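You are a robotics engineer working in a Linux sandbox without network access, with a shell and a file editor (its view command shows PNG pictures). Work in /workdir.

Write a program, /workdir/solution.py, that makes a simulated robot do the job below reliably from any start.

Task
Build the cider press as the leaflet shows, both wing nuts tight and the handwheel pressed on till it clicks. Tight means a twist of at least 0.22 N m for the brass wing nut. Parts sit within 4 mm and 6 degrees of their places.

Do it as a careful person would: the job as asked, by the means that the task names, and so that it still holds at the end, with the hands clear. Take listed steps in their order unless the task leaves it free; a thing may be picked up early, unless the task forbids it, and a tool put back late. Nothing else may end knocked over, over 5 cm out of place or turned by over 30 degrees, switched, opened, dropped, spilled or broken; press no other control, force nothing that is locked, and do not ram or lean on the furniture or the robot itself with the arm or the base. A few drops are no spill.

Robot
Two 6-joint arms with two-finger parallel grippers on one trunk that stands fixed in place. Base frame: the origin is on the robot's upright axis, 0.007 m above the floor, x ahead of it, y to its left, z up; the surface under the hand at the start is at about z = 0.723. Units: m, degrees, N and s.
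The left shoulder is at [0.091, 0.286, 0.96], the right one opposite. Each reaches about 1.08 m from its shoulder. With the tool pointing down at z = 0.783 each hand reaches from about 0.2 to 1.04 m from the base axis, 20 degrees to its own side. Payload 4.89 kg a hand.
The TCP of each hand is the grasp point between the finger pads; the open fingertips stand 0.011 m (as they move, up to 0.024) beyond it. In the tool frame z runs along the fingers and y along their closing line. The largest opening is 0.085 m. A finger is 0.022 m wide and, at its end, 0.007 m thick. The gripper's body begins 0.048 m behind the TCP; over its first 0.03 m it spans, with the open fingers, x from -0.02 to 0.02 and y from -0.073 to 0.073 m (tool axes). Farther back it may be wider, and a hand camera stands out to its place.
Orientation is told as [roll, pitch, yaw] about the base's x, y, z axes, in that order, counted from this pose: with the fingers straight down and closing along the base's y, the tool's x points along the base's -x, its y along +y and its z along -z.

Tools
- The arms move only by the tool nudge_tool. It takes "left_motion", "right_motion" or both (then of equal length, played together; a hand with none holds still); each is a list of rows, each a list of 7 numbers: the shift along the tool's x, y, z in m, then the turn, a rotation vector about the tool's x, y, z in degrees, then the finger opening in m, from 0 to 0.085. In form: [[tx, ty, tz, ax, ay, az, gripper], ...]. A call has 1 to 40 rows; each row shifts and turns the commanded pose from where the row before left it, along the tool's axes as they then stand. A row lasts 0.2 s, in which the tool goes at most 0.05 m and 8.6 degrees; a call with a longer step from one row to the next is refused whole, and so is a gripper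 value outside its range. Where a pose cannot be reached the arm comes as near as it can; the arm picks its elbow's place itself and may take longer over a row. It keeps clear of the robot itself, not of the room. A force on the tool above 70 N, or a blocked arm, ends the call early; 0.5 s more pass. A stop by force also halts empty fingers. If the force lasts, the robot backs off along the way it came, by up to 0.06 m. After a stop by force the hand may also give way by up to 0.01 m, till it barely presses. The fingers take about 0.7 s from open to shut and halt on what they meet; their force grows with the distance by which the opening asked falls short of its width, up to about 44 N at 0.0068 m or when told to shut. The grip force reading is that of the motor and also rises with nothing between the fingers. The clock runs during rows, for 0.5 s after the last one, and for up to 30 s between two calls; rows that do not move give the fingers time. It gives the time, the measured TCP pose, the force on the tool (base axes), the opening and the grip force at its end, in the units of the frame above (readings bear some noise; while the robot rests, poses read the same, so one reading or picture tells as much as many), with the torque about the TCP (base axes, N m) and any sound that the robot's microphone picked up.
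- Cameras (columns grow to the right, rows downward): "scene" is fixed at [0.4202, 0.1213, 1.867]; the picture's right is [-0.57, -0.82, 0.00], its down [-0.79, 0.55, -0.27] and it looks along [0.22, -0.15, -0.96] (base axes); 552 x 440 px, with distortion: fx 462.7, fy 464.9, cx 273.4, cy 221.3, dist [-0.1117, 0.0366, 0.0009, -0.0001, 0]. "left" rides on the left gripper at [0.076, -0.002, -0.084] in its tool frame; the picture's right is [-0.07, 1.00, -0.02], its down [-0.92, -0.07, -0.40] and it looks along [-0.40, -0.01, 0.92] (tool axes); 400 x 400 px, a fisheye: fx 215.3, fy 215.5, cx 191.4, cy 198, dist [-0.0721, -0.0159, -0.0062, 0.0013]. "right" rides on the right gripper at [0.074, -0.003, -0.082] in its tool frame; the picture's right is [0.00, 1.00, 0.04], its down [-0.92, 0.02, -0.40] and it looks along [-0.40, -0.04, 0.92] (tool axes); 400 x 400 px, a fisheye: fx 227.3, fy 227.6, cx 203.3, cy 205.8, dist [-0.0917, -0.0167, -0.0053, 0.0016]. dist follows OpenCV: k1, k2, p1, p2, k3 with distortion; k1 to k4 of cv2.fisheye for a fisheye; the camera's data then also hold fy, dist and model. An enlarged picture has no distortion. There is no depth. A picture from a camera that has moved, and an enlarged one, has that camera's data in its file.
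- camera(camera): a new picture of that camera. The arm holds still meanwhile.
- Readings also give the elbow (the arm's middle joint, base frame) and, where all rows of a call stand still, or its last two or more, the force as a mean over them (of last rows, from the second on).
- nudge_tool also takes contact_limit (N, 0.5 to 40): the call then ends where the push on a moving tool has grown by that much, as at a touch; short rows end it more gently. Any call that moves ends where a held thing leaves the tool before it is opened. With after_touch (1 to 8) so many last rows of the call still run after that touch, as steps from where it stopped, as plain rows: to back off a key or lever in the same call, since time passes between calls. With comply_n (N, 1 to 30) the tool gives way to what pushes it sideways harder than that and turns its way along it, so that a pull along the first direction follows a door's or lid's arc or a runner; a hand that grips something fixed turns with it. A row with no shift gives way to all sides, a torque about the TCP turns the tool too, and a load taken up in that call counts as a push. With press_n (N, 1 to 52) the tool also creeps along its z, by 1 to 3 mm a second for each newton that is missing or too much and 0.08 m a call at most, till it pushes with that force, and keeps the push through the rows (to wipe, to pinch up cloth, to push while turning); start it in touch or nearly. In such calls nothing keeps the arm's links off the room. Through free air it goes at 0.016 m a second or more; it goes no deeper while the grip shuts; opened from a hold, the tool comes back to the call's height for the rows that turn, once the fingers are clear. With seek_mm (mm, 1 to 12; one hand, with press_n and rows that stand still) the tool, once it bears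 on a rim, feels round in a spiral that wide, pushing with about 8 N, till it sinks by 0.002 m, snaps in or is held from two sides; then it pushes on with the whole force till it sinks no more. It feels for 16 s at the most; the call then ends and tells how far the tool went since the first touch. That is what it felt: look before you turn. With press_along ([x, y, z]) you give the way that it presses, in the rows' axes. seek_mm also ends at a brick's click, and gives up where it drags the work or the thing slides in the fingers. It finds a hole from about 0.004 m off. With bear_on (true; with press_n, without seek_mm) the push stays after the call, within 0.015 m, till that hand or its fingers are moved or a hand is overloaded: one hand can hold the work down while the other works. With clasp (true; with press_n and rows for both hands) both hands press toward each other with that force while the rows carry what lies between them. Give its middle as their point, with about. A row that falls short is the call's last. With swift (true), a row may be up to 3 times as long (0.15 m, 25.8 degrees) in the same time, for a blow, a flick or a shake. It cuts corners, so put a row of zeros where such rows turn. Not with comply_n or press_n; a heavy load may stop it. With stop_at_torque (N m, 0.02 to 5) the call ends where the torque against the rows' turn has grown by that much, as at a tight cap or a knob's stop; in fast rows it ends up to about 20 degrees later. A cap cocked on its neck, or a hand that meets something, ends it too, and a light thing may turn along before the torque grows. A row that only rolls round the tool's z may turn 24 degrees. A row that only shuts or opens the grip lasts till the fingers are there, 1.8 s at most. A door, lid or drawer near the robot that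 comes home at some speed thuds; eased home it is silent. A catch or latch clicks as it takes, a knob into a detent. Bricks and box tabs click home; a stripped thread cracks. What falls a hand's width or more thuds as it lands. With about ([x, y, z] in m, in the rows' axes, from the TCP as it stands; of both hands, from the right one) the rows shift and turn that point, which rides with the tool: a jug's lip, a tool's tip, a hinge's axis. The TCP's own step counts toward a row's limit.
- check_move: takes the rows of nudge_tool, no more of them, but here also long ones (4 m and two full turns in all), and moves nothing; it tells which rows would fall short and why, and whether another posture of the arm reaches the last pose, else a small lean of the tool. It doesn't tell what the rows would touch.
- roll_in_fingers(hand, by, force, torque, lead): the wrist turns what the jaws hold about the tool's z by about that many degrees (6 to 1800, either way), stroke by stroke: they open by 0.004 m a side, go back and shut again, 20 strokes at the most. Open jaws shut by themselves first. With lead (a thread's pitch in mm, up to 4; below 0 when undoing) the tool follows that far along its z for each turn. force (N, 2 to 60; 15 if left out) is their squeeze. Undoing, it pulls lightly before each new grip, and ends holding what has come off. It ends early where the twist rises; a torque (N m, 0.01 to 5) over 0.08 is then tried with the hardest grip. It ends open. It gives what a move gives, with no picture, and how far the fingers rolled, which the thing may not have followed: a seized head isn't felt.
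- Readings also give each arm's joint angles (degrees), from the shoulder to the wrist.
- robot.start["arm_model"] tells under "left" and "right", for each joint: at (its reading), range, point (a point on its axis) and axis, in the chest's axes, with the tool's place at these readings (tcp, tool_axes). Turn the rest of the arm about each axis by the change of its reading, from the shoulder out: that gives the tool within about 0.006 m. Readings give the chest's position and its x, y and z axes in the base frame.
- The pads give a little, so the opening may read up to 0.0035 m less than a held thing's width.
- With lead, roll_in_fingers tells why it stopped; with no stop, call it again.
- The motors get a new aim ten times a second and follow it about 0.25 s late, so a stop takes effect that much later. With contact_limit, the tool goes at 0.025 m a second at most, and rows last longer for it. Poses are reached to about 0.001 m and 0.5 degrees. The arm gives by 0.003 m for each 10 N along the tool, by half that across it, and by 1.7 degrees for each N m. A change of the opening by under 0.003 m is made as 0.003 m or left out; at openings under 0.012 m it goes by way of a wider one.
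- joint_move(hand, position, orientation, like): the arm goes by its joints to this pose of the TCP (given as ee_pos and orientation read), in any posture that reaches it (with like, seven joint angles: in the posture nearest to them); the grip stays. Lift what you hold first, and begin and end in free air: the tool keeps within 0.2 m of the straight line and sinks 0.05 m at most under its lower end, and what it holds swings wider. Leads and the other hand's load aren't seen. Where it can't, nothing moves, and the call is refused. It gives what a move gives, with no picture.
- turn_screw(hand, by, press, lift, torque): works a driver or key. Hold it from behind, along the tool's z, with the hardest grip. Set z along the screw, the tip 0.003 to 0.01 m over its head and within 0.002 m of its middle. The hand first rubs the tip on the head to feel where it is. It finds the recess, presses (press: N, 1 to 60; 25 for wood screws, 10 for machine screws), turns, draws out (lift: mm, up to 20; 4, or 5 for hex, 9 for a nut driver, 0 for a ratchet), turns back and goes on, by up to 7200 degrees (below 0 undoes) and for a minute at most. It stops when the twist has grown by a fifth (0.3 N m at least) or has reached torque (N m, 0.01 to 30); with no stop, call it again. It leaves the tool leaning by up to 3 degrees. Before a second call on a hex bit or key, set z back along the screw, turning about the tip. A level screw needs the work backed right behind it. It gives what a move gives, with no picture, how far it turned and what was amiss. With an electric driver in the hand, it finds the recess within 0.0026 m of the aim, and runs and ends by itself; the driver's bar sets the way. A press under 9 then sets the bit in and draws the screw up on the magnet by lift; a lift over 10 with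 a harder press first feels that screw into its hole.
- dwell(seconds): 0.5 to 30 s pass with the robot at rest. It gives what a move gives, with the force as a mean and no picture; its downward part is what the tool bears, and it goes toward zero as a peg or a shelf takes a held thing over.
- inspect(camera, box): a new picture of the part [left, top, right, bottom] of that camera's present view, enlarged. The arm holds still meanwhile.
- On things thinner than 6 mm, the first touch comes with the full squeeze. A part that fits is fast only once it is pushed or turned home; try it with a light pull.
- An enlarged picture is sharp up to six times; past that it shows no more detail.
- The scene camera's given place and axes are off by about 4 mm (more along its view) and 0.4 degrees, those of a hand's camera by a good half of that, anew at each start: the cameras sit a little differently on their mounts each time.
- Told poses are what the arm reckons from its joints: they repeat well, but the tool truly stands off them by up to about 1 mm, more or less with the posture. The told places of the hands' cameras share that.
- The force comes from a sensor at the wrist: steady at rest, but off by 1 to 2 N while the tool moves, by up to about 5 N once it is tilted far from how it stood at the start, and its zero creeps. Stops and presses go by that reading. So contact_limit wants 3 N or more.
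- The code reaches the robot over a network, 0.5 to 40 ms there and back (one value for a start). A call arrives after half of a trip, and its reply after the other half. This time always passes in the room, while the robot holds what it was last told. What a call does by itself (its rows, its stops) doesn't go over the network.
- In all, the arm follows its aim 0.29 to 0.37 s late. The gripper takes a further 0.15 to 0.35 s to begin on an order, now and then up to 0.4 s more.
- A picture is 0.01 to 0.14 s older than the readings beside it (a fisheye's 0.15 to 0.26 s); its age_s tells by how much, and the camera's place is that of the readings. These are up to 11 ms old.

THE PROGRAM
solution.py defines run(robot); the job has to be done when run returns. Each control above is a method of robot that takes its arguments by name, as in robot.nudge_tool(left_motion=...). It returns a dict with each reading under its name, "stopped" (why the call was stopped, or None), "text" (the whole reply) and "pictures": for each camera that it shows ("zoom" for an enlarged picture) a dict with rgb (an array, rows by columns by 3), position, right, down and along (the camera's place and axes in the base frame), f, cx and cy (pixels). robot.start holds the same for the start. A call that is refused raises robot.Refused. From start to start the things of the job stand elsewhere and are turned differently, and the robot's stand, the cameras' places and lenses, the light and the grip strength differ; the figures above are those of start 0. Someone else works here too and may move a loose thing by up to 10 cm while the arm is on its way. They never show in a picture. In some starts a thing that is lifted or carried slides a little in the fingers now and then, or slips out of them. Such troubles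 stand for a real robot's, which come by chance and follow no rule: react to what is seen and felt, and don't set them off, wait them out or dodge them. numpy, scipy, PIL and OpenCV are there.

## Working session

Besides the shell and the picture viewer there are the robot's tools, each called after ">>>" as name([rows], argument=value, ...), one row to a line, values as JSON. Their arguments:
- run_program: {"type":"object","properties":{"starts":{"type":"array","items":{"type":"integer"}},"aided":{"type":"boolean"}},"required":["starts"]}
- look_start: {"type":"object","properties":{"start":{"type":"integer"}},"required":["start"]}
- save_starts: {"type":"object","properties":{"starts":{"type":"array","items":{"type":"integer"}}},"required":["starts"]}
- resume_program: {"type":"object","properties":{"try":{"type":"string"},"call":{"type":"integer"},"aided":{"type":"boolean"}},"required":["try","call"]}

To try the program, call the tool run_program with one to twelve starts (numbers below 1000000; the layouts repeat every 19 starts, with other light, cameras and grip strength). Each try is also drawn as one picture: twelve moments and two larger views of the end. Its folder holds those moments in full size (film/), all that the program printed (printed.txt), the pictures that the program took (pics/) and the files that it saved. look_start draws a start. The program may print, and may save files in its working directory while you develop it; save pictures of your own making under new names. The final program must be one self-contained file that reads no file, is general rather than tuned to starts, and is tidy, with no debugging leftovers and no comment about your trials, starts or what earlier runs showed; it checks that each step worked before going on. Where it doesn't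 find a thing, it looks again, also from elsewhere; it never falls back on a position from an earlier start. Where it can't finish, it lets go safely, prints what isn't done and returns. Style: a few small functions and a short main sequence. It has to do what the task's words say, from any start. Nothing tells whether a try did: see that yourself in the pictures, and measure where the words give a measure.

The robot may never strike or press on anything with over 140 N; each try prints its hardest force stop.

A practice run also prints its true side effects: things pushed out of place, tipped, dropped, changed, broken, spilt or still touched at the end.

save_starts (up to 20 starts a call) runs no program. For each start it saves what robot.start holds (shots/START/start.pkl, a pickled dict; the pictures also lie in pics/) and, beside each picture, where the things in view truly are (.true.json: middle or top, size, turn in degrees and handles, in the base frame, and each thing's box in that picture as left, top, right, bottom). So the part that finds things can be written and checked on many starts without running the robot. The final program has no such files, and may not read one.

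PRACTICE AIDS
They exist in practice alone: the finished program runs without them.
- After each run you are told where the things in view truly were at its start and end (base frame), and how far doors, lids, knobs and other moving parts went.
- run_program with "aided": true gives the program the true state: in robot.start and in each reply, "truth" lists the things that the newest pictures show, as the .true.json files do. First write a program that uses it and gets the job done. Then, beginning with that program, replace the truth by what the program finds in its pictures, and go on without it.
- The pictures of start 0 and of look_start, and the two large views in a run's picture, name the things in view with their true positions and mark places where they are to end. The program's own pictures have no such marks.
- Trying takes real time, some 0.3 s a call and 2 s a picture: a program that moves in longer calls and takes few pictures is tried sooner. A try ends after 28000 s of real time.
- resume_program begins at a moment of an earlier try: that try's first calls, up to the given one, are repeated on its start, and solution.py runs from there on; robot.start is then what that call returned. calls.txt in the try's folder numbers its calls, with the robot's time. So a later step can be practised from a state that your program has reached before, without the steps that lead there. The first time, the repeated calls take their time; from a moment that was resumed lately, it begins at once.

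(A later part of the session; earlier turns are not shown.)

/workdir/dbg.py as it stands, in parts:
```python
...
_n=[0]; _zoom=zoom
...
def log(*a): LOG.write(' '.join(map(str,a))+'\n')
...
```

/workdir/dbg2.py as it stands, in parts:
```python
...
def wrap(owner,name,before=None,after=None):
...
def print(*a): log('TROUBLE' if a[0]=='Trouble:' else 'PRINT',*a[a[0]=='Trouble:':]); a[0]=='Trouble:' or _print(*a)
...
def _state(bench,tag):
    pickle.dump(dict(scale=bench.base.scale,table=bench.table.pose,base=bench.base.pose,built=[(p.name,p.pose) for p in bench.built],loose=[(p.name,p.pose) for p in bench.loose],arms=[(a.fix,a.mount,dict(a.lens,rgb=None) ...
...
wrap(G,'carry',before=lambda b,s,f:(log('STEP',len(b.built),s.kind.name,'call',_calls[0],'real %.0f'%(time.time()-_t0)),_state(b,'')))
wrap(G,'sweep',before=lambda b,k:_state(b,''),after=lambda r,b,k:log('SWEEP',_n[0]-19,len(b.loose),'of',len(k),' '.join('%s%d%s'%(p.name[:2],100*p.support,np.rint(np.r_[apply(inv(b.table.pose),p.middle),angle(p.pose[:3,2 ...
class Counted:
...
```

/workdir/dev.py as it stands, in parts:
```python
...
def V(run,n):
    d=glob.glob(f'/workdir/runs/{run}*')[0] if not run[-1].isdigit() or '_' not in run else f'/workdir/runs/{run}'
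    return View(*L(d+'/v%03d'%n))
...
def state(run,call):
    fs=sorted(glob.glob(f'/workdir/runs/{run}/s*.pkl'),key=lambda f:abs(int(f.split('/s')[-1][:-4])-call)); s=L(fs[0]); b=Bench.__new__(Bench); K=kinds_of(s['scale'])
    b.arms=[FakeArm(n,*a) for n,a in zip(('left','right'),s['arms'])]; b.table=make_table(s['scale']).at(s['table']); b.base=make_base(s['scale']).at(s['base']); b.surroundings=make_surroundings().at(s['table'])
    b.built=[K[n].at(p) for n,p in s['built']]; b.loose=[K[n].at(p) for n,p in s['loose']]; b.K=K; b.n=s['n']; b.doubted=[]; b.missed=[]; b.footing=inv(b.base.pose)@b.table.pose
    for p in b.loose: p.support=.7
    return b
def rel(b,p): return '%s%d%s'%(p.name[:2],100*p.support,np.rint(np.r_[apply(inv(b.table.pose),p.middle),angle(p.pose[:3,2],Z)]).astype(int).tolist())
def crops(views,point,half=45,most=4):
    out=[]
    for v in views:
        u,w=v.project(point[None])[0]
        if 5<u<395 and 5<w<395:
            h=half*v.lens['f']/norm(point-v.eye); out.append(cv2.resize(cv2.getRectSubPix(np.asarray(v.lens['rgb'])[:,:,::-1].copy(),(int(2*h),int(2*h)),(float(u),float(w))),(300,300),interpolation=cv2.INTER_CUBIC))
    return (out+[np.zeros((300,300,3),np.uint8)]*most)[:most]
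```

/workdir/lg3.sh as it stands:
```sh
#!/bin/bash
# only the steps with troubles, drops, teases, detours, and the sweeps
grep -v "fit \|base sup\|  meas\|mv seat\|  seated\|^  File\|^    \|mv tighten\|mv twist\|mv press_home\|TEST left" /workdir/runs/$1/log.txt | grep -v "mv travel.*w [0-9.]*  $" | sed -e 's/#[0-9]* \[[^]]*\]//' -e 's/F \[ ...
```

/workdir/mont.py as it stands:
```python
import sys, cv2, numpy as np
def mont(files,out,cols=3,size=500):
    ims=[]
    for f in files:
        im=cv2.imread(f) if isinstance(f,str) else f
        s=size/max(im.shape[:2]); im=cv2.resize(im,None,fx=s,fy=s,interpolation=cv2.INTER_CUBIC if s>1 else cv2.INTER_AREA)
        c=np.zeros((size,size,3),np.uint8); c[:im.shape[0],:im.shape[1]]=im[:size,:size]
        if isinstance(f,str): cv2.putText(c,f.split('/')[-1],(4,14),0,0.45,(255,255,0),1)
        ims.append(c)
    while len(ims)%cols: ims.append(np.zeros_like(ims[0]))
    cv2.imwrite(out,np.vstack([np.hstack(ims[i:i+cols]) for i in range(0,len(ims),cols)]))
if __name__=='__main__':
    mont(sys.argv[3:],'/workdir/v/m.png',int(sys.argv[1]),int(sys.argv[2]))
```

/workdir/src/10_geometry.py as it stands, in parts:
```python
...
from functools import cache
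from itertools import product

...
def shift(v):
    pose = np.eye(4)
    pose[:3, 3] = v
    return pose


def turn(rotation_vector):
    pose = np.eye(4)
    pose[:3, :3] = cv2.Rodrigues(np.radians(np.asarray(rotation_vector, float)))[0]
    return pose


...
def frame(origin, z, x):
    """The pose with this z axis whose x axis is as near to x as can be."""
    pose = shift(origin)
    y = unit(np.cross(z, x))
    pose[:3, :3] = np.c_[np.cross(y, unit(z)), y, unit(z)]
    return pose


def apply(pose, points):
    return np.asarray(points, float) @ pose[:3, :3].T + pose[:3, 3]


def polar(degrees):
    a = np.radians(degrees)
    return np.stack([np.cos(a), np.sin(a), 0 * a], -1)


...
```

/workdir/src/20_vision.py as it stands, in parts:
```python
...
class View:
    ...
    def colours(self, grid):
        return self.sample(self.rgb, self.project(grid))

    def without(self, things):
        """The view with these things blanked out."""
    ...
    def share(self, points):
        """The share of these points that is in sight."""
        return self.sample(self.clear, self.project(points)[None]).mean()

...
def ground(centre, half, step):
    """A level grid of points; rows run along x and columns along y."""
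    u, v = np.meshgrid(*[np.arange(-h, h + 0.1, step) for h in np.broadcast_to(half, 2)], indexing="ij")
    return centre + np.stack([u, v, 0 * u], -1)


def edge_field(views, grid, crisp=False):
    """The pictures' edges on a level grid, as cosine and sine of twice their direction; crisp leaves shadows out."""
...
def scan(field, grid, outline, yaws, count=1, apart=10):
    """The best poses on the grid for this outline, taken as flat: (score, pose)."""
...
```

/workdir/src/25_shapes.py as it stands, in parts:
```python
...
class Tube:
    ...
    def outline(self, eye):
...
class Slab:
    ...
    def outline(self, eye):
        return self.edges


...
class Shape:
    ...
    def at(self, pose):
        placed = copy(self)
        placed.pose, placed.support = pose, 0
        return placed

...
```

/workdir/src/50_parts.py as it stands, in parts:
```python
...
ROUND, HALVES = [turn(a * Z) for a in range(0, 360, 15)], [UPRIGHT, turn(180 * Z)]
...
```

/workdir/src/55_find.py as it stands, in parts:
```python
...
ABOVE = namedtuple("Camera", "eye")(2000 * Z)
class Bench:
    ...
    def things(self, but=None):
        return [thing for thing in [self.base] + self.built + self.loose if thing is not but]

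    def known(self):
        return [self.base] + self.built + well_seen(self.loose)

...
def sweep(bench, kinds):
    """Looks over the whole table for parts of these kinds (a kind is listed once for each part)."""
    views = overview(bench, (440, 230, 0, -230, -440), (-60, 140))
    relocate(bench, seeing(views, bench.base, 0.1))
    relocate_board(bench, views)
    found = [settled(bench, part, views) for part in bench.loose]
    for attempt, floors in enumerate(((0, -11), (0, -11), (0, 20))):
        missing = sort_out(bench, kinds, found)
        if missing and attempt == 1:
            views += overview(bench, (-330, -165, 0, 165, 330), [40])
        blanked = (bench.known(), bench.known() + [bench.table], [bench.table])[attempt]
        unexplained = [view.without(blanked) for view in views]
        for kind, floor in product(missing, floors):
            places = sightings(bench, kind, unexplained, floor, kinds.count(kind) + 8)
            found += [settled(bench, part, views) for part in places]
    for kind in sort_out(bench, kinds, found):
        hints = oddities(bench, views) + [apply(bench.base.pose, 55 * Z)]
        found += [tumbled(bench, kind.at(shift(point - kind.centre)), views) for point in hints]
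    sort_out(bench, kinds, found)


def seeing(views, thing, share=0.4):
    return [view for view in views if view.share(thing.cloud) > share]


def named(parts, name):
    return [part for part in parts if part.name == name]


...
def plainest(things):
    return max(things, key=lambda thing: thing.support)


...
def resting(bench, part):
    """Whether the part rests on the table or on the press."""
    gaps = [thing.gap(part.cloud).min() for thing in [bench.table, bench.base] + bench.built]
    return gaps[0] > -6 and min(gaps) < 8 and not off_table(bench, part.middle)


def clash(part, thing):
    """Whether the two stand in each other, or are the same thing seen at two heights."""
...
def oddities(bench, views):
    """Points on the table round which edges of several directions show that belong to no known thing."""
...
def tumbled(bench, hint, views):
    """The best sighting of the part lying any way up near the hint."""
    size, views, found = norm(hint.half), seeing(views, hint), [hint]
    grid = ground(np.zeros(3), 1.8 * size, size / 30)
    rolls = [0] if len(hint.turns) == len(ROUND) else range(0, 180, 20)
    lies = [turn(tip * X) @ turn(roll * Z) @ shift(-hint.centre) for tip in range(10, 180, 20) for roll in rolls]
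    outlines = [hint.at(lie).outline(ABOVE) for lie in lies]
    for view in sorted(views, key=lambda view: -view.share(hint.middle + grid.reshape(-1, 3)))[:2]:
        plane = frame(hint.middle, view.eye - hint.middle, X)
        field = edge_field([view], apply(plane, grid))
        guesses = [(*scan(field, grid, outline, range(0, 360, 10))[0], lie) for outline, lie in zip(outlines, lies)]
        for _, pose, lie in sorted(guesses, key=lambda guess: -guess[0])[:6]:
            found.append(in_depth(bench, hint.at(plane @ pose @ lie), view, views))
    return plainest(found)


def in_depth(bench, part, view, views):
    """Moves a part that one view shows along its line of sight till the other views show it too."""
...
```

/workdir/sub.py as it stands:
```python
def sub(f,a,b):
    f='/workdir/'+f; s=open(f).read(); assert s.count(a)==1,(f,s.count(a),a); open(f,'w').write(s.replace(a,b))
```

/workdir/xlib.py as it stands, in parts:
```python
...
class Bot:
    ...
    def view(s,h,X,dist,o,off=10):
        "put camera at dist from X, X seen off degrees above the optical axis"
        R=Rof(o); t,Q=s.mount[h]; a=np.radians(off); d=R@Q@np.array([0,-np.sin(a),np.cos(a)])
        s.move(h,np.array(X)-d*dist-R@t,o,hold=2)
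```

>>> run_program(starts=[125,126,127,128], aided=true)

```text
start 125: the program ran to its end; ended at 2906 s after 1131 calls; force stops 0; side effects: none; picture: runs/033_start125/film.png
truly, at the start (base frame, m): drain plate middle [0.819, 0.331, 0.75], turned 57.0 degrees; black foot hoop middle [0.905, 0.505, 0.753], turned 97.0 degrees; steel top hoop middle [0.905, -0.197, 0.746], turned -166.0 degrees; screw beam middle [0.86, 0.132, 0.782], turned -105.0 degrees; oak stave middle [0.64, 0.344, 0.788], turned 96.0 degrees; oak stave middle [0.637, 0.389, 0.788], turned 94.0 degrees; oak stave middle [0.633, 0.447, 0.788], turned 94.0 degrees; oak stave middle [0.699, 0.316, 0.788], turned 94.0 degrees; oak stave middle [0.712, 0.388, 0.788], turned 90.0 degrees; oak stave middle [0.691, 0.45, 0.788], turned 94.0 degrees; oak stave middle [0.665, -0.033, 0.788], turned 110.0 degrees; oak stave middle [0.652, -0.098, 0.788], turned 101.0 degrees; oak stave middle [0.664, -0.203, 0.788], turned 77.0 degrees; oak stave middle [0.724, -0.056, 0.788], turned 94.0 degrees; oak stave middle [0.728, -0.102, 0.788], turned -86.0 degrees; oak stave middle [0.732, -0.17, 0.788], turned 94.0 degrees
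truly, at the end (base frame, m): drain plate middle [0.721, 0.14, 0.768], turned 49.0 degrees; black foot hoop middle [0.721, 0.14, 0.772], turned 102.0 degrees; steel top hoop middle [0.72, 0.141, 0.851], turned -133.0 degrees; screw beam middle [0.86, 0.132, 0.782], turned -105.0 degrees; oak stave middle [0.668, 0.123, 0.806], turned 109.0 degrees; oak stave middle [0.667, 0.152, 0.806], turned 78.0 degrees; oak stave middle [0.679, 0.177, 0.806], turned -131.0 degrees; oak stave middle [0.776, 0.13, 0.806], turned 79.0 degrees; oak stave middle [0.774, 0.159, 0.806], turned 109.0 degrees; oak stave middle [0.703, 0.193, 0.806], turned 19.0 degrees; oak stave middle [0.763, 0.104, 0.806], turned 49.0 degrees; oak stave middle [0.739, 0.088, 0.806], turned -161.0 degrees; oak stave middle [0.685, 0.099, 0.806], turned -41.0 degrees; oak stave middle [0.71, 0.086, 0.806], turned 168.0 degrees; oak stave middle [0.757, 0.182, 0.806], turned 139.0 degrees; oak stave middle [0.731, 0.195, 0.806], turned -11.0 degrees
CRASH RuntimeError('test over')

start 126: the program ran to its end; ended at 4646 s after 1792 calls; force stops 0; side effects: none; picture: runs/033_start126/film.png
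truly, at the start (base frame, m): drain plate middle [0.853, 0.143, 0.753], turned -72.0 degrees; black foot hoop middle [0.863, 0.389, 0.756], turned 38.0 degrees; steel top hoop middle [0.863, -0.379, 0.748], turned 17.0 degrees; screw beam middle [0.921, -0.046, 0.785], turned -90.0 degrees; oak stave middle [0.694, 0.178, 0.791], turned 86.0 degrees; oak stave middle [0.698, 0.245, 0.791], turned 87.0 degrees; oak stave middle [0.701, 0.289, 0.791], turned 86.0 degrees; oak stave middle [0.734, 0.158, 0.791], turned -92.0 degrees; oak stave middle [0.756, 0.226, 0.791], turned 86.0 degrees; oak stave middle [0.76, 0.285, 0.791], turned 86.0 degrees; oak stave middle [0.646, -0.228, 0.791], turned 99.0 degrees; oak stave middle [0.664, -0.273, 0.791], turned -93.0 degrees; oak stave middle [0.639, -0.361, 0.791], turned 93.0 degrees; oak stave middle [0.726, -0.236, 0.791], turned 88.0 degrees; oak stave middle [0.739, -0.293, 0.791], turned 87.0 degrees; oak stave middle [0.698, -0.343, 0.791], turned 102.0 degrees
truly, at the end (base frame, m): drain plate middle [0.749, -0.035, 0.772], turned -73.0 degrees; black foot hoop middle [0.748, -0.035, 0.775], turned -11.0 degrees; steel top hoop middle [0.864, -0.38, 0.748], turned 17.0 degrees; screw beam middle [0.921, -0.046, 0.785], turned -90.0 degrees; oak stave middle [0.792, 0.002, 0.81], turned 131.0 degrees; oak stave middle [0.767, 0.019, 0.81], turned -19.0 degrees; oak stave middle [0.706, -0.073, 0.81], turned -49.0 degrees; oak stave middle [0.805, -0.024, 0.81], turned 101.0 degrees; oak stave middle [0.803, -0.054, 0.81], turned 71.0 degrees; oak stave middle [0.786, -0.078, 0.81], turned -139.0 degrees; oak stave middle [0.76, -0.091, 0.81], turned -169.0 degrees; oak stave middle [0.711, 0.008,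 0.81], turned -139.0 degrees; oak stave middle [0.738, 0.021, 0.81], turned -169.0 degrees; oak stave middle [0.789, -0.204, 0.759], turned 72.0 degrees; oak stave middle [0.802, -0.188, 0.745], turned 101.0 degrees; oak stave middle [0.731, -0.089, 0.81], turned 161.0 degrees
CRASH RuntimeError('stuck')

start 127: the program ran to its end; ended at 4218 s after 1670 calls; force stops 0; side effects: none; picture: runs/033_start127/film.png
truly, at the start (base frame, m): drain plate middle [0.807, 0.354, 0.752], turned 26.0 degrees; black foot hoop middle [0.783, 0.565, 0.753], turned -46.0 degrees; steel top hoop middle [0.846, -0.224, 0.747], turned 158.0 degrees; screw beam middle [0.879, 0.129, 0.784], turned 104.0 degrees; oak stave middle [0.634, 0.31, 0.79], turned 77.0 degrees; oak stave middle [0.654, 0.358, 0.79], turned 91.0 degrees; oak stave middle [0.626, 0.44, 0.79], turned 81.0 degrees; oak stave middle [0.714, 0.313, 0.79], turned -87.0 degrees; oak stave middle [0.711, 0.362, 0.79], turned 89.0 degrees; oak stave middle [0.708, 0.428, 0.79], turned 93.0 degrees; oak stave middle [0.69, -0.075, 0.79], turned 93.0 degrees; oak stave middle [0.677, -0.142, 0.79], turned 96.0 degrees; oak stave middle [0.659, -0.211, 0.79], turned 91.0 degrees; oak stave middle [0.711, -0.091, 0.79], turned -105.0 degrees; oak stave middle [0.734, -0.14, 0.79], turned 93.0 degrees; oak stave middle [0.736, -0.181, 0.79], turned -86.0 degrees
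truly, at the end (base frame, m): drain plate middle [0.732, 0.116, 0.77], turned 12.0 degrees; black foot hoop middle [0.732, 0.116, 0.774], turned -114.0 degrees; steel top hoop middle [0.846, -0.224, 0.747], turned 158.0 degrees; screw beam middle [0.879, 0.129, 0.784], turned 104.0 degrees; oak stave middle [0.749, 0.063, 0.808], turned 17.0 degrees; oak stave middle [0.691, 0.153, 0.808], turned 48.0 degrees; oak stave middle [0.678, 0.128, 0.808], turned 78.0 degrees; oak stave middle [0.786, 0.133, 0.808], turned 107.0 degrees; oak stave middle [0.679, 0.099, 0.808], turned 108.0 degrees; oak stave middle [0.744, 0.17, 0.808], turned -13.0 degrees; oak stave middle [0.721, 0.062, 0.808], turned -12.0 degrees; oak stave middle [0.715, 0.169, 0.808], turned -162.0 degrees; oak stave middle [0.774, 0.078, 0.808], turned 47.0 degrees; oak stave middle [0.737, 0.1, 0.794], turned -89.0 degrees; oak stave middle [0.77, 0.157, 0.808], turned -42.0 degrees; oak stave middle [0.789, 0.104, 0.808], turned -102.0 degrees
CRASH RuntimeError('stuck')

start 128: the program ran to its end; ended at 4229 s after 1675 calls; force stops 0; side effects: press stave11 on the floor; picture: runs/033_start128/film.png
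truly, at the start (base frame, m): drain plate middle [0.923, 0.386, 0.749], turned -127.0 degrees; black foot hoop middle [0.861, 0.616, 0.749], turned 163.0 degrees; steel top hoop middle [1.041, -0.209, 0.742], turned -171.0 degrees; screw beam middle [0.991, 0.195, 0.78], turned 122.0 degrees; oak stave middle [0.772, 0.345, 0.786], turned -85.0 degrees; oak stave middle [0.77, 0.402, 0.786], turned 114.0 degrees; oak stave middle [0.721, 0.469, 0.786], turned 87.0 degrees; oak stave middle [0.811, 0.359, 0.786], turned 95.0 degrees; oak stave middle [0.806, 0.417, 0.786], turned 95.0 degrees; oak stave middle [0.782, 0.482, 0.786], turned -80.0 degrees; oak stave middle [0.792, -0.037, 0.786], turned 95.0 degrees; oak stave middle [0.776, -0.091, 0.786], turned 98.0 degrees; oak stave middle [0.803, -0.174, 0.786], turned 90.0 degrees; oak stave middle [0.849, -0.031, 0.786], turned 95.0 degrees; oak stave middle [0.854, -0.089, 0.786], turned 95.0 degrees; oak stave middle [0.834, -0.152, 0.786], turned -69.0 degrees
truly, at the end (base frame, m): drain plate middle [0.84, 0.164, 0.767], turned -150.0 degrees; black foot hoop middle [0.839, 0.165, 0.77], turned 98.0 degrees; steel top hoop middle [1.041, -0.209, 0.742], turned -171.0 degrees; screw beam middle [0.991, 0.195, 0.78], turned 122.0 degrees; oak stave middle [0.82, 0.217, 0.804], turned 21.0 degrees; oak stave middle [0.797, 0.2, 0.804], turned -130.0 degrees; oak stave middle [0.788, 0.145, 0.804], turned -69.0 degrees; oak stave middle [0.875, 0.208, 0.804], turned -40.0 degrees; oak stave middle [0.892, 0.185, 0.804], turned 110.0 degrees; oak stave middle [0.859, 0.113, 0.804], turned -159.0 degrees; oak stave middle [0.894, 0.155, 0.804], turned 80.0 degrees; oak stave middle [0.882, 0.13, 0.804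], turned 50.0 degrees; oak stave middle [0.83, 0.11, 0.804], turned -10.0 degrees; oak stave middle [0.849, 0.219, 0.804], turned -10.0 degrees; oak stave middle [0.785, 0.174, 0.804], turned 80.0 degrees; oak stave middle [0.814, -0.067, -0.001], turned -92.0 degrees
CRASH RuntimeError('stuck')
```

```bash
cd /workdir; ./lg3.sh 033_start127 260
```

```text
SWEEP 13 19 of 19 wi64[-129, -380, -4, 90] wi68[190, 226, 8, 88]|
STEP 2 oak stave call 112| exam 47 sup 0.82 tilt 1| plan left c9 w10/22 tilt 1/0 from [ -9 -253 -1 0 1 -88] FINAL| take l dz -0.1 w 9.5 |DROP oak stave [ 15 -245 95]| leave_edge l dz -0.6 w 0.0 EST left the tool |
SWEEP 60 17 of 17 wi61[-129, -380, -4, 89] wi68[190, 226, 7, 88]|
STEP 3 oak stave call 212| exam 87 sup 0.84 tilt 0| plan left c7 w10/22 tilt 0/0 from [ -8 198 -1 0 0 -89] FINAL| take l dz 0.2 w 9.5 |DROP oak stave [ 59 198 97]| leave_edge l dz 0.9 w 0.0 EST left the tool |
SWEEP 90 16 of 16 wi61[-129, -380, -4, 89] wi69[191, 226, 6, 85] oa58[-90, 329, 51, 0] oa59[-49, -188, 49, 1]|
STEP 4 oak stave call 289| exam 117 sup 0.75 tilt 0| plan left c8 w10/22 tilt 0/0 from [ -8 248 0 0 -0 -93] FINAL| take l dz -0.3 w 9.5 |DROP oak stave [ 59 247 97]| leave_edge l dz 0.4 w 0.0 EST left the tool |
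SWEEP 120 15 of 15 oa63[62, 248, 5, 89] wi63[-129, -380, -4, 90] wi70[191, 227, 7, 88] oa57[-90, 329, 50, 0]|
STEP 5 oak stave call 366| exam 147 sup 0.80 tilt 0| plan left c10 w10/22 tilt 5/5 from [ -8 -295 -1 -0 -0 -88] FINAL| take l dz -0.2 w 9.5 |DROP oak stave [ 35 -275 95]| leave_edge l dz -0.2 w 0.0 EST left the tool |
SWEEP 150 14 of 14 oa56[62, 247, 4, 90] wi61[-129, -380, -4, 89] wi65[191, 225, 7, 86] oa55[-49, -189, 48, 1]|
STEP 11 oak stave call 565| exam 212 sup 0.89 tilt 0| plan left c27 w21/33 tilt 40/40 from [ -49 -189 -1 -0 0 -89] [ -60 -375 0 -0 -0 -165]| take l dz 0.3 w 21.3 | set_down l dz 3.7 w 21.3 touch |
STEP 11 oak stave call 580| exam 215 sup 0.81 tilt 0| plan right c8 w10/22 tilt 0/0 from [ -29 -205 -0 -0 0 -103] FINAL| take r dz -0.2 w 9.5 |DROP in basket|
SWEEP 228 7 of 8 wi67[-129, -380, -5, 90] wi72[190, 226, 7, 89] oa60[-59, -373, 50, 0] oa78[62, 248, 4, 90]|
STEP 12 oak stave call 690| exam 259 sup 0.78 tilt 90| plan left c37 w21/33 tilt 30/60 from [113 253 5 73 -64 -66] [-60 375 0 0 0 -75]| take l dz 0.3 w 21.3 | set_down l dz 4.9 w 21.3 touch |
STEP 13 oak stave call 728|TROUBLE no oak stave is in sight|
SWEEP 281 5 of 6 wi64[-129, -380, -4, 90] wi66[191, 226, 6, 88]|
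STEP 13 oak stave call 795|TROUBLE no oak stave is in sight|
SWEEP 313 5 of 6 wi62[-129, -380, -4, 89] wi71[191, 227, 5, 88]|
STEP 13 oak stave call 862|TROUBLE no oak stave is in sight|
SWEEP 345 6 of 6 oa40[-72, 279, 51, 9] wi64[-129, -380, -4, 90] wi65[191, 226, 6, 84]|
STEP 13 oak stave call 929|TROUBLE the oak stave isn't where it was|
SWEEP 379 5 of 6 wi62[-129, -380, -4, 89] wi72[190, 226, 7, 87]|
STEP 13 oak stave call 1000|TROUBLE no oak stave is in sight|
SWEEP 411 5 of 6 wi64[191, 226, 6, 83] wi66[-129, -380, -4, 89]|
STEP 13 oak stave call 1067|TROUBLE no oak stave is in sight|
SWEEP 443 5 of 6 wi65[-129, -380, -5, 89] wi70[190, 226, 7, 88]|
STEP 13 oak stave call 1134|TROUBLE no oak stave is in sight|
SWEEP 475 5 of 6 wi60[191, 226, 7, 85] wi63[-129, -380, -4, 90]|
STEP 13 oak stave call 1201|TROUBLE no oak stave is in sight|
SWEEP 507 5 of 6 wi65[-129, -380, -5, 89] wi68[191, 226, 7, 87]|
STEP 13 oak stave call 1268|TROUBLE no oak stave is in sight|
SWEEP 539 5 of 6 wi61[191, 226, 8, 83] wi61[-129, -380, -4, 89]|
STEP 13 oak stave call 1335|TROUBLE no oak stave is in sight|
SWEEP 571 5 of 6 wi61[-129, -380, -5, 90] wi67[191, 226, 7, 91]|
STEP 13 oak stave call 1402|TROUBLE no oak stave is in sight|
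SWEEP 603 5 of 6 wi64[-129, -380, -5, 90] wi70[191, 226, 7, 89]|
STEP 13 oak stave call 1469|TROUBLE no oak stave is in sight|
SWEEP 635 6 of 6 oa44[-77, 272, 58, 6] wi64[-129, -380, -4, 90] wi67[191, 226, 6, 84]|
STEP 13 oak stave call 1536|TROUBLE the oak stave isn't where it was|
SWEEP 669 5 of 6 wi62[-129, -380, -4, 89] wi70[191, 226, 6, 87]|
STEP 13 oak stave call 1607|TROUBLE no oak stave is in sight|
SWEEP 701 5 of 6 wi63[-129, -380, -4, 89] wi71[190, 227, 6, 87]|Traceback (most recent call last):|RuntimeError: stuck||END|
```

```bash
cd /workdir && export OMP_NUM_THREADS=1 && cat > t46.py <<'E'
from dev import *
import dev
run='033_start127'
b=state(run,800); views=[V(run,n) for n in range(281,313)]
P=apply(b.base.pose,[0,0,70])
vs=[v for v in views if v.share(P[None]+30*polar(np.arange(0,360,60)))>.6]
print([views.index(v)+281 for v in vs],[(v.eye-P).round() for v in vs])
mont(crops(vs,P,75,6),'v/m.png',3,330)
E
python3 t46.py; ./lg3.sh 033_start125 260 | tail -8; ./lg3.sh 033_start128 230 | head -16
```

```text
[295, 296, 301, 302, 311, 312] [array([-42., -53., 345.]), array([ 25., 102., 345.]), array([-336.,  155.,  245.]), array([-292., -229.,  249.]), array([-145.,  -54.,  345.]), array([-68.,  98., 345.])]
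STEP 8 oak stave call 779| exam 294 sup 0.88 tilt 102| plan left c21 w21/33 tilt 18/0 from [-13 -45 40 -79 0 -23] [ 16 253 5 -62 80 -80]| take l dz -0.3 w 21.3 | set_down l dz 3.5 w 21.3 touch |
STEP 8 oak stave call 793| exam 297 sup 0.89 tilt 90| plan left c38 w21/33 tilt 45/45 from [ 145 -194 4 69 -69 -68] [130 270 0 0 0 45]| take l dz -0.2 w 21.3 | set_down l dz 4.5 w 21.3 touch |
STEP 9 oak stave call 832| exam 309 sup 0.78 tilt 90| plan left c33 w21/33 tilt 30/60 from [114 226 5 63 -79 -82] [130 270 0 0 0 -15]| take l dz -0.3 w 21.3 | set_down l dz 4.8 w 21.3 touch |
STEP 10 oak stave call 870| exam 321 sup 0.85 tilt 90| plan left c33 w21/33 tilt 30/60 from [126 306 4 69 -71 -73] [ 65 240 0 0 0 -15]| take l dz -0.3 w 21.3 | set_down l dz 4.1 w 21.3 touch |
STEP 13 oak stave call 957| exam 351 sup 0.81 tilt 0| plan left c8 w10/22 tilt 0/0 from [ -60 375 -0 0 0 -162] FINAL| take l dz 0.3 w 9.5 | leave_edge l dz 0.2 w 0.0 the held thing left the tool|TROUBLE the left hand was stopped in row 6 (left hand): the held 
SWEEP 354 6 of 6 wi67[-121, 166, -1, 75] wi72[-10, -408, 9, 93]|
STEP 13 oak stave call 1010| exam 374 sup 0.84 tilt 0| plan left c8 w10/22 tilt 0/0 from [-59 376 -0 0 0 20] FINAL| take l dz 0.0 w 9.5 |DROP in basket|
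SWEEP 387 6 of 6 wi66[-10, -407, 9, 93] wi67[-121, 166, -1, 75]|
SWEEP 23 19 of 19 wi47[-7, 213, 11, 5] wi66[-124, 306, -2, 88] oa56[-66, -196, 49, 1] oa59[-89, 313, 48, 0] oa60[-8, -196, 46, 0] st61[166, -391, 4, 8]|
STEP 5 oak stave call 200| exam 78 sup 0.75 tilt 0| plan left c7 w10/22 tilt 0/0 from [ -65 -196 0 0 0 -90] FINAL| take l dz -0.1 w 9.6 |DROP oak stave [ -42 -184 97]| leave_edge l dz -0.2 w 0.0 EST left the tool |
SWEEP 81 14 of 14 wi55[40, -433, -5, 91] wi65[-124, 307, -3, 89] oa54[-64, -191, 46, 5] oa56[-67, -333, 48, 0]|
STEP 11 oak stave call 399| exam 143 sup 0.87 tilt 0| plan right c14 w10/22 tilt 10/10 from [ -35 -314 -1 0 0 -74] FINAL| take r dz 0.1 w 9.6 |DROP in basket| let_go r dz 0.1 w 42.2 thud|
SWEEP 156 7 of 8 wi56[40, -433, -4, 90] wi65[-125, 307, -3, 90] ha59[141, -231, 10, 2]|
STEP 13 oak stave call 539|TROUBLE no oak stave is in sight|
SWEEP 208 5 of 6 wi55[40, -434, -5, 91] wi67[-125, 307, -3, 90] ha58[141, -231, 10, 4]|
STEP 13 oak stave call 607|TROUBLE no oak stave is in sight|
SWEEP 240 5 of 6 wi55[40, -433, -5, 92] wi65[-125, 307, -3, 90] ha58[140, -232, 10, 5]|
STEP 13 oak stave call 674|TROUBLE no oak stave is in sight|
SWEEP 272 5 of 6 wi55[41, -434, -5, 91] wi65[-125, 306, -3, 89] ha59[141, -232, 9, 3]|
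STEP 13 oak stave call 741|TROUBLE no oak stave is in sight|
SWEEP 304 5 of 6 wi57[41, -434, -4, 90] wi66[-125, 307, -2, 90] ha58[141, -231, 10, 3]|
STEP 13 oak stave call 808|TROUBLE no oak stave is in sight|
SWEEP 336 5 of 6 wi54[40, -433, -4, 92] wi67[-125, 307, -3, 89] ha58[141, -231, 10, 3]|
STEP 13 oak stave call 875|TROUBLE no oak stave is in sight|
```

View /workdir/v/m.png

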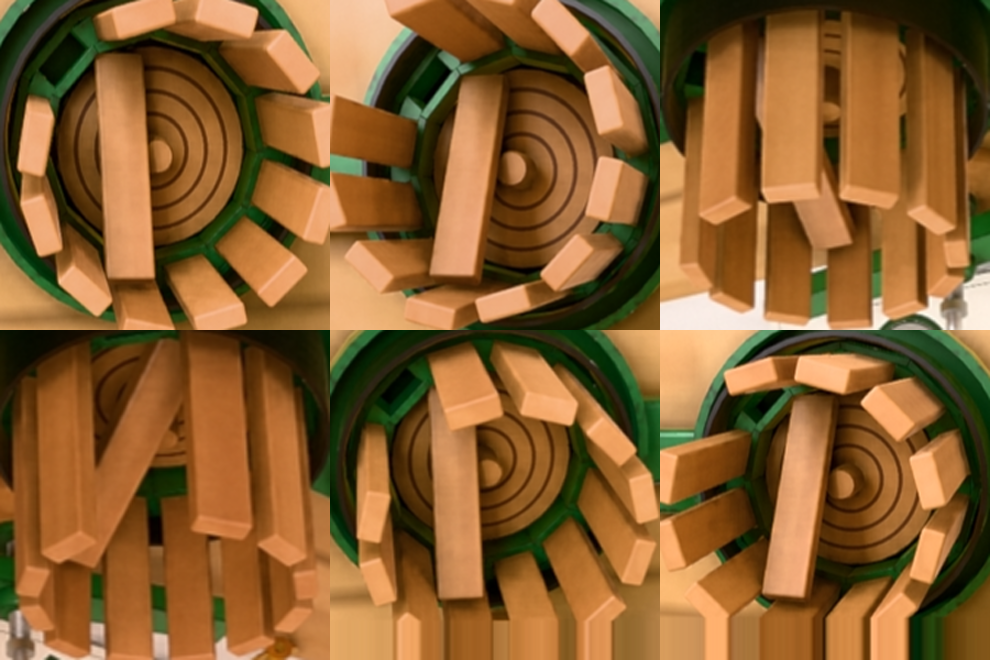

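```bash
cd /workdir && export OMP_NUM_THREADS=1 && cat > t46.py <<'E'
from dev import *
import dev,time
run='033_start127'
b=state(run,800); views=[V(run,n) for n in range(281,311)]
k=b.K['oak stave']; hint=k.at(shift(apply(b.base.pose,55*Z)-k.centre))
_d=dev.in_depth
def ind(bench,part,view,vs):
    r=_d(bench,part,view,vs); print('  ',views.index(view)+281,rel(b,part),'->',rel(b,r),resting(b,r),[t.name for t in b.things() if clash(r,t)]); return r
dev.in_depth=ind
print([views.index(v)+281 for v in seeing(views,hint)])
t=time.time(); p=tumbled(b,hint,views); print(rel(b,p),time.time()-t)
print(apply(inv(b.table.pose),[737,100,794]))
E
python3 t46.py; grep -n "SWEEP 281" -B6 runs/033_start127/log.txt | cut -c1-200
```

```text
[281, 295, 296, 301, 302]
   301 oa0[40, -12, 112, 56] -> oa18[11, 3, 127, 53] True []
   301 oa0[40, -12, 112, 124] -> oa18[11, 3, 127, 127] True []
   301 oa0[38, -11, 110, 52] -> oa26[17, 1, 121, 49] True []
   301 oa0[38, -11, 110, 128] -> oa26[17, 1, 121, 131] True []
   301 oa0[41, -12, 114, 57] -> oa22[45, -15, 112, 56] True []
   301 oa0[41, -12, 114, 123] -> oa21[45, -15, 112, 124] True []
   302 oa0[39, -2, 97, 56] -> oa30[36, -3, 98, 53] True []
   302 oa0[39, -2, 97, 124] -> oa30[36, -3, 98, 127] True []
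   302 oa0[38, -2, 95, 52] -> oa23[21, -11, 105, 53] True []
   302 oa0[38, -2, 95, 128] -> oa23[21, -11, 105, 127] True []
   302 oa0[38, 11, 106, 61] -> oa28[23, 2, 116, 58] True []
   302 oa0[38, 11, 106, 119] -> oa30[23, 2, 116, 122] True []
oa30[23, 2, 116, 122] 12.39946460723877
[  5.24 -15.08  54.68]
200-  seated 267 oak s sup 0.74/0.36 [-0.   0.1 -0.  -0.1 -0.2 -0.4]
201-  base sup 0.63 [ 0.  -0.1 -0. ]
202-  seated 269 oak s sup 0.24/0.46 [-0.2 -0.2  0.1  0.2  0.3  1.5]
203-STEP 13 oak stave call 728 real 2378
204-TROUBLE no oak stave is in sight
205-  base sup 0.50 [ 0.   0.1 -0. ]
206:SWEEP 281 5 of 6 wi64[-129, -380, -4, 90] wi66[191, 226, 6, 88]
```

```bash
cd /workdir && export OMP_NUM_THREADS=1 && sed -i 's/range(281,311)/range(271,301)/; s/+281/+271/g' t46.py && python3 t46.py; python3 - <<'E'
from sub import sub
sub('dbg2.py',"wrap(G,'sweep',before=lambda b,k:_state(b,''),after=lambda r,b,k:log('SWEEP',_n[0]-19,","_s0=[0]\nwrap(G,'sweep',before=lambda b,k:(_state(b,''),_s0.__setitem__(0,_n[0])),after=lambda r,b,k:log('SWEEP','%d+%d'%(_s0[0]+1,_n[0]-_s0[0]),")
E
```

```text
[279, 280, 281, 295, 296]
   295 oa0[-46, -46, 43, 1] -> oa28[-44, -46, 21, 1] False [None]
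   295 oa0[-46, -46, 43, 179] -> oa28[-44, -46, 21, 179] False [None]
   295 oa0[63, 20, 66, 2] -> oa55[55, 15, 86, 0] True ['oak stave']
   295 oa0[63, 20, 66, 178] -> oa60[55, 15, 69, 180] True [None, 'oak stave']
   295 oa0[19, 64, 66, 2] -> oa33[17, 62, 67, 3] True ['oak stave']
   295 oa0[19, 64, 66, 178] -> oa23[17, 62, 68, 177] True ['oak stave']
   296 oa0[-19, 50, 43, 9] -> oa60[-12, 53, 68, 3] True [None, 'oak stave']
   296 oa0[-19, 50, 43, 171] -> oa62[-12, 53, 68, 177] True [None, 'oak stave']
   296 oa0[-61, 33, 51, 15] -> oa14[-59, 33, 60, 14] True [None, 'black foot hoop']
   296 oa0[-61, 33, 51, 165] -> oa14[-59, 33, 60, 166] True [None, 'black foot hoop']
   296 oa0[-32, -36, 68, 25] -> oa25[-30, -31, 81, 23] True []
   296 oa0[-32, -36, 68, 155] -> oa28[-30, -31, 82, 157] True []
oa62[-12, 53, 68, 177] 14.98163366317749
[  5.24 -15.08  54.68]
```

```bash
cd /workdir && export OMP_NUM_THREADS=1 && python3 - <<'E'
from sub import sub
f='src/55_find.py'
sub(f,'''        hints = oddities(bench, views) + [apply(bench.base.pose, 55 * Z)]
        found += [tumbled(bench, kind.at(shift(point - kind.centre)), views) for point in hints]
''','''        for point in oddities(bench, views) + [apply(bench.base.pose, 55 * Z)]:
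            found += tumbled(bench, kind.at(shift(point - kind.centre)), views)
''')
sub(f,'''    """The best sighting of the part lying any way up near the hint."""
    size, views, found = norm(hint.half), seeing(views, hint), [hint]
    grid = ground(np.zeros(3), 1.8 * size, size / 30)
    rolls = [0] if len(hint.turns) == len(ROUND) else range(0, 180, 20)
    lies = [turn(tip * X) @ turn(roll * Z) @ shift(-hint.centre) for tip in range(10, 180, 20) for roll in rolls]
''','''    """Sightings of the part lying any way up near the hint."""
    size, views, likes = norm(hint.half), seeing(views, hint), named(bench.known(), hint.name)
    grid = ground(np.zeros(3), 1.8 * size, size / 30)
    rolls = [0] if len(hint.turns) == len(ROUND) else range(0, 180, 20)
    tips = range(10, 180, 20) if hint.turns[:, 2, 2].min() > 0 else range(10, 91, 10)
    lies = [turn(tip * X) @ turn(roll * Z) @ shift(-hint.centre) for tip, roll in product(tips, rolls)]
''')
sub(f,'''        field = edge_field([view], apply(plane, grid))''','''        field = edge_field([view.without(likes) if likes else view], apply(plane, grid))''')
sub(f,'''            found.append(in_depth(bench, hint.at(plane @ pose @ lie), view, views))
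    return plainest(found)
''','''            yield in_depth(bench, hint.at(plane @ pose @ lie), view, views)
''')
E
sed -i 's/p=tumbled(b,hint,views)/p=plainest(tumbled(b,hint,views))/' t46.py; python3 t46.py
```

```text
[279, 280, 281, 295, 296]
   295 oa0[-56, -52, 40, 92] -> oa4[-56, -51, 29, 94] True [None]
   295 oa0[-56, -52, 40, 88] -> oa7[-57, -50, 28, 85] True [None]
   295 oa0[-54, -52, 41, 82] -> oa4[-51, -51, 18, 84] True [None]
   295 oa0[-1, -81, 43, 19] -> oa2[0, -80, 32, 20] False [None]
   295 oa0[-54, -51, 41, 78] -> oa16[-55, -47, 18, 80] True [None]
   295 oa0[-71, -36, 41, 65] -> oa-3[-69, -36, 26, 64] False [None]
   296 oa0[2, 12, 52, 32] -> oa30[4, 12, 61, 32] True []
   296 oa0[20, 1, 53, 22] -> oa27[20, 0, 52, 18] True []
   296 oa0[30, 75, 32, 91] -> oa14[31, 73, 38, 96] True []
   296 oa0[30, 75, 32, 89] -> oa14[31, 73, 38, 84] True []
   296 oa0[29, 75, 32, 79] -> oa17[27, 71, 12, 89] True [None]
   296 oa0[30, 75, 32, 81] -> oa-1[31, 70, 12, 86] True [None]
oa30[4, 12, 61, 32] 12.499562501907349
[  5.24 -15.08  54.68]
```

```bash
cd /workdir && export OMP_NUM_THREADS=1 && cat > t47.py <<'E'
from dev import *
import dev,time
run='033_start127'
b=state(run,800); views=[V(run,n) for n in range(271,301)]
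k=b.K['oak stave']; hint=k.at(shift(apply(b.base.pose,55*Z)-k.centre))
size=norm(hint.half); grid=ground(np.zeros(3),1.8*size,size/30); ims=[]
vs=seeing(views,hint)
for view in vs[:2]+vs[3:]:
    plane=frame(hint.middle,view.eye-hint.middle,X); g=apply(plane,grid)
    ims.append(view.colours(g)[:,:,::-1].astype(np.uint8))
for view in vs[:2]+vs[3:]:
    plane=frame(hint.middle,view.eye-hint.middle,X); g=apply(plane,grid)
    f=edge_field([view.without(named(b.built,k.name))],g); ims.append(np.dstack([128+250*f[0],128+250*f[1],500*norm(f,axis=0)]).clip(0,255).astype(np.uint8))
mont(ims,'v/m.png',4,250)
E
python3 t47.py
```

```text
(no output)
```

View /workdir/v/m.png

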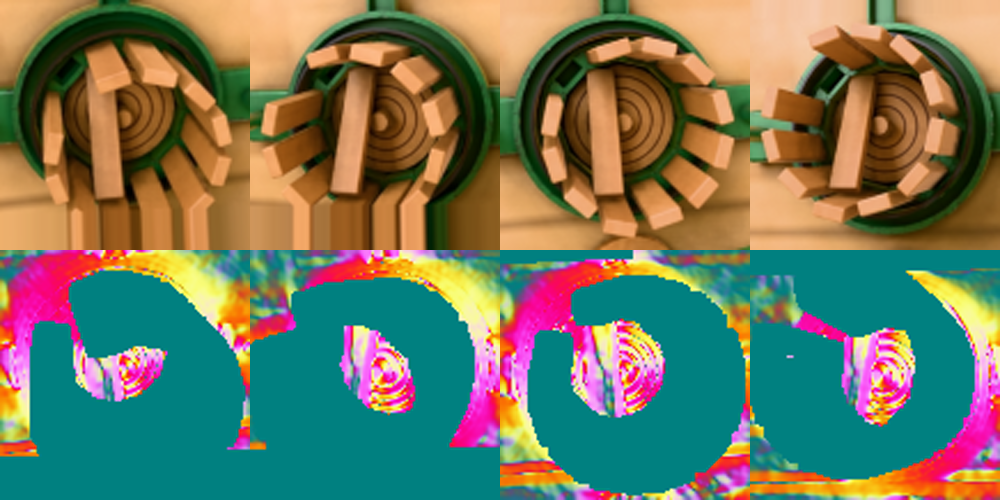

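```bash
cd /workdir && export OMP_NUM_THREADS=1 && cat > t47.py <<'E'
from dev import *
import dev,time
run='033_start127'
b=state(run,800); views=[V(run,n) for n in range(271,301)]
k=b.K['oak stave']; hint=k.at(shift(apply(b.base.pose,55*Z)-k.centre))
size=norm(hint.half); vs=seeing(views,hint)
lies=[turn(tip*X)@turn(roll*Z)@shift(-hint.centre) for tip,roll in product(range(10,91,10),range(0,180,20))]
outlines=[hint.at(l).outline(ABOVE) for l in lies]
for div,crisp in ((30,0),(30,1),(50,0),(50,1)):
  grid=ground(np.zeros(3),1.8*size,size/div); t=time.time()
  for view in vs[3:]:
    plane=frame(hint.middle,view.eye-hint.middle,X); field=edge_field([view],apply(plane,grid),crisp)
    g=[(s,hint.at(plane@p@l)) for o,l in zip(outlines,lies) for s,p in scan(field,grid,o,range(0,360,10),2)]
    g.sort(key=lambda a:-a[0])
    print(div,crisp,['%.2f'%s+rel(b,p)[3:] for s,p in g[:60] if not any(clash(p,t) for t in b.built)][:6])
  print(time.time()-t)
E
python3 t47.py
```

```text
30 0 ['0.40[4, -15, 53, 64]', '0.40[2, -15, 53, 74]', '0.40[4, -13, 53, 83]', '0.40[4, -13, 53, 97]', '0.39[4, -13, 53, 87]', '0.39[4, -15, 53, 83]']
30 0 ['0.44[9, -17, 59, 62]', '0.43[-32, -36, 68, 25]', '0.43[11, -17, 59, 62]', '0.41[11, -17, 59, 62]', '0.41[5, -15, 59, 51]', '0.41[2, -15, 59, 72]']
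10.82024097442627
30 1 ['0.37[6, -13, 54, 64]', '0.36[-34, -47, 44, 13]', '0.36[4, -13, 53, 74]', '0.36[-33, -33, 46, 21]', '0.36[-30, -40, 45, 18]', '0.36[2, -13, 53, 83]']
30 1 ['0.39[4, -15, 59, 91]', '0.39[4, -15, 59, 72]', '0.38[4, -15, 59, 81]', '0.38[9, -17, 59, 62]', '0.38[-38, -33, 68, 26]', '0.38[9, -15, 59, 62]']
10.894659042358398
50 0 ['0.41[-42, -32, 45, 17]', '0.40[-31, -41, 45, 18]', '0.39[3, -13, 53, 87]', '0.39[3, -15, 53, 77]', '0.39[-12, 66, 63, 3]', '0.38[3, -15, 53, 87]']
50 0 ['0.46[-39, -34, 68, 26]', '0.44[9, -16, 59, 62]', '0.42[13, -18, 59, 62]', '0.42[8, -17, 59, 62]', '0.42[5, -39, 66, 17]', '0.42[2, -15, 59, 72]']
20.788585424423218
50 1 ['0.35[-36, -47, 44, 10]', '0.35[-39, -48, 43, 7]', '0.35[-30, -42, 45, 18]', '0.35[-33, -46, 44, 13]', '0.35[-42, -47, 43, 3]', '0.35[-29, -38, 46, 19]']
50 1 ['0.41[-39, -34, 68, 26]', '0.40[-31, -36, 68, 25]', '0.36[9, -15, 59, 62]', '0.36[-34, -37, 68, 26]', '0.35[-27, -23, 64, 9]', '0.35[5, -18, 60, 89]']
20.863807439804077
```

```bash
cd /workdir && export OMP_NUM_THREADS=1 && python3 - <<'E'
from sub import sub
f='src/55_find.py'
sub(f,'''        field = edge_field([view.without(likes) if likes else view], apply(plane, grid))
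        guesses = [(*scan(field, grid, outline, range(0, 360, 10))[0], lie) for outline, lie in zip(outlines, lies)]
        for _, pose, lie in sorted(guesses, key=lambda guess: -guess[0])[:6]:
            yield in_depth(bench, hint.at(plane @ pose @ lie), view, views)
''','''        field = edge_field([view], apply(plane, grid))
        guesses = [(score, hint.at(plane @ pose @ lie)) for outline, lie in zip(outlines, lies)
                   for score, pose in scan(field, grid, outline, range(0, 360, 10), 2)]
        parts = [part for _, part in sorted(guesses, key=lambda guess: -guess[0])]
        for part in islice((part for part in parts if not any(clash(part, like) for like in likes)), 10):
            yield in_depth(bench, part, view, views)
''')
sub('src/10_geometry.py','from itertools import product','from itertools import islice, product')
E
python3 t46.py | cut -c1-100
```

```text
[279, 280, 281, 295, 296]
   295 oa0[-46, -46, 43, 1] -> oa28[-44, -46, 21, 1] False [None]
   295 oa0[63, 20, 66, 2] -> oa55[55, 15, 86, 0] True ['oak stave']
   295 oa0[19, 64, 66, 2] -> oa33[17, 62, 67, 3] True ['oak stave']
   295 oa0[4, -15, 53, 64] -> oa76[5, -16, 54, 60] True []
   295 oa0[2, -15, 53, 74] -> oa78[5, -16, 54, 60] True []
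   295 oa0[4, -13, 53, 83] -> oa28[2, -16, 78, 86] True []
   295 oa0[4, -13, 53, 97] -> oa28[2, -16, 78, 95] True []
   295 oa0[69, -12, 62, 4] -> oa19[63, -13, 71, 5] True [None, 'oak stave']
   295 oa0[4, -13, 53, 87] -> oa33[2, -15, 53, 108] True []
   295 oa0[4, -15, 53, 83] -> oa36[0, -15, 52, 60] True []
   296 oa0[-61, 33, 51, 15] -> oa14[-59, 33, 60, 14] True [None, 'black foot hoop']
   296 oa0[9, -17, 59, 62] -> oa77[5, -16, 54, 60] True []
   296 oa0[-32, -36, 68, 25] -> oa25[-30, -31, 81, 23] True []
   296 oa0[11, -17, 59, 62] -> oa33[7, -15, 59, 62] True []
   296 oa0[41, -54, 67, 7] -> oa24[40, -41, 99, 10] True ['oak stave']
   296 oa0[11, -17, 59, 62] -> oa30[13, -4, 94, 65] True []
   296 oa0[5, -15, 59, 51] -> oa22[3, -13, 63, 49] True []
   296 oa0[13, -67, 73, 6] -> oa23[11, -68, 69, 7] True ['black foot hoop']
   296 oa0[2, -15, 59, 72] -> oa75[5, -16, 54, 60] True []
   296 oa0[4, -15, 59, 81] -> oa19[4, -11, 68, 82] True []
oa78[5, -16, 54, 60] 15.26507568359375
[  5.24 -15.08  54.68]
```

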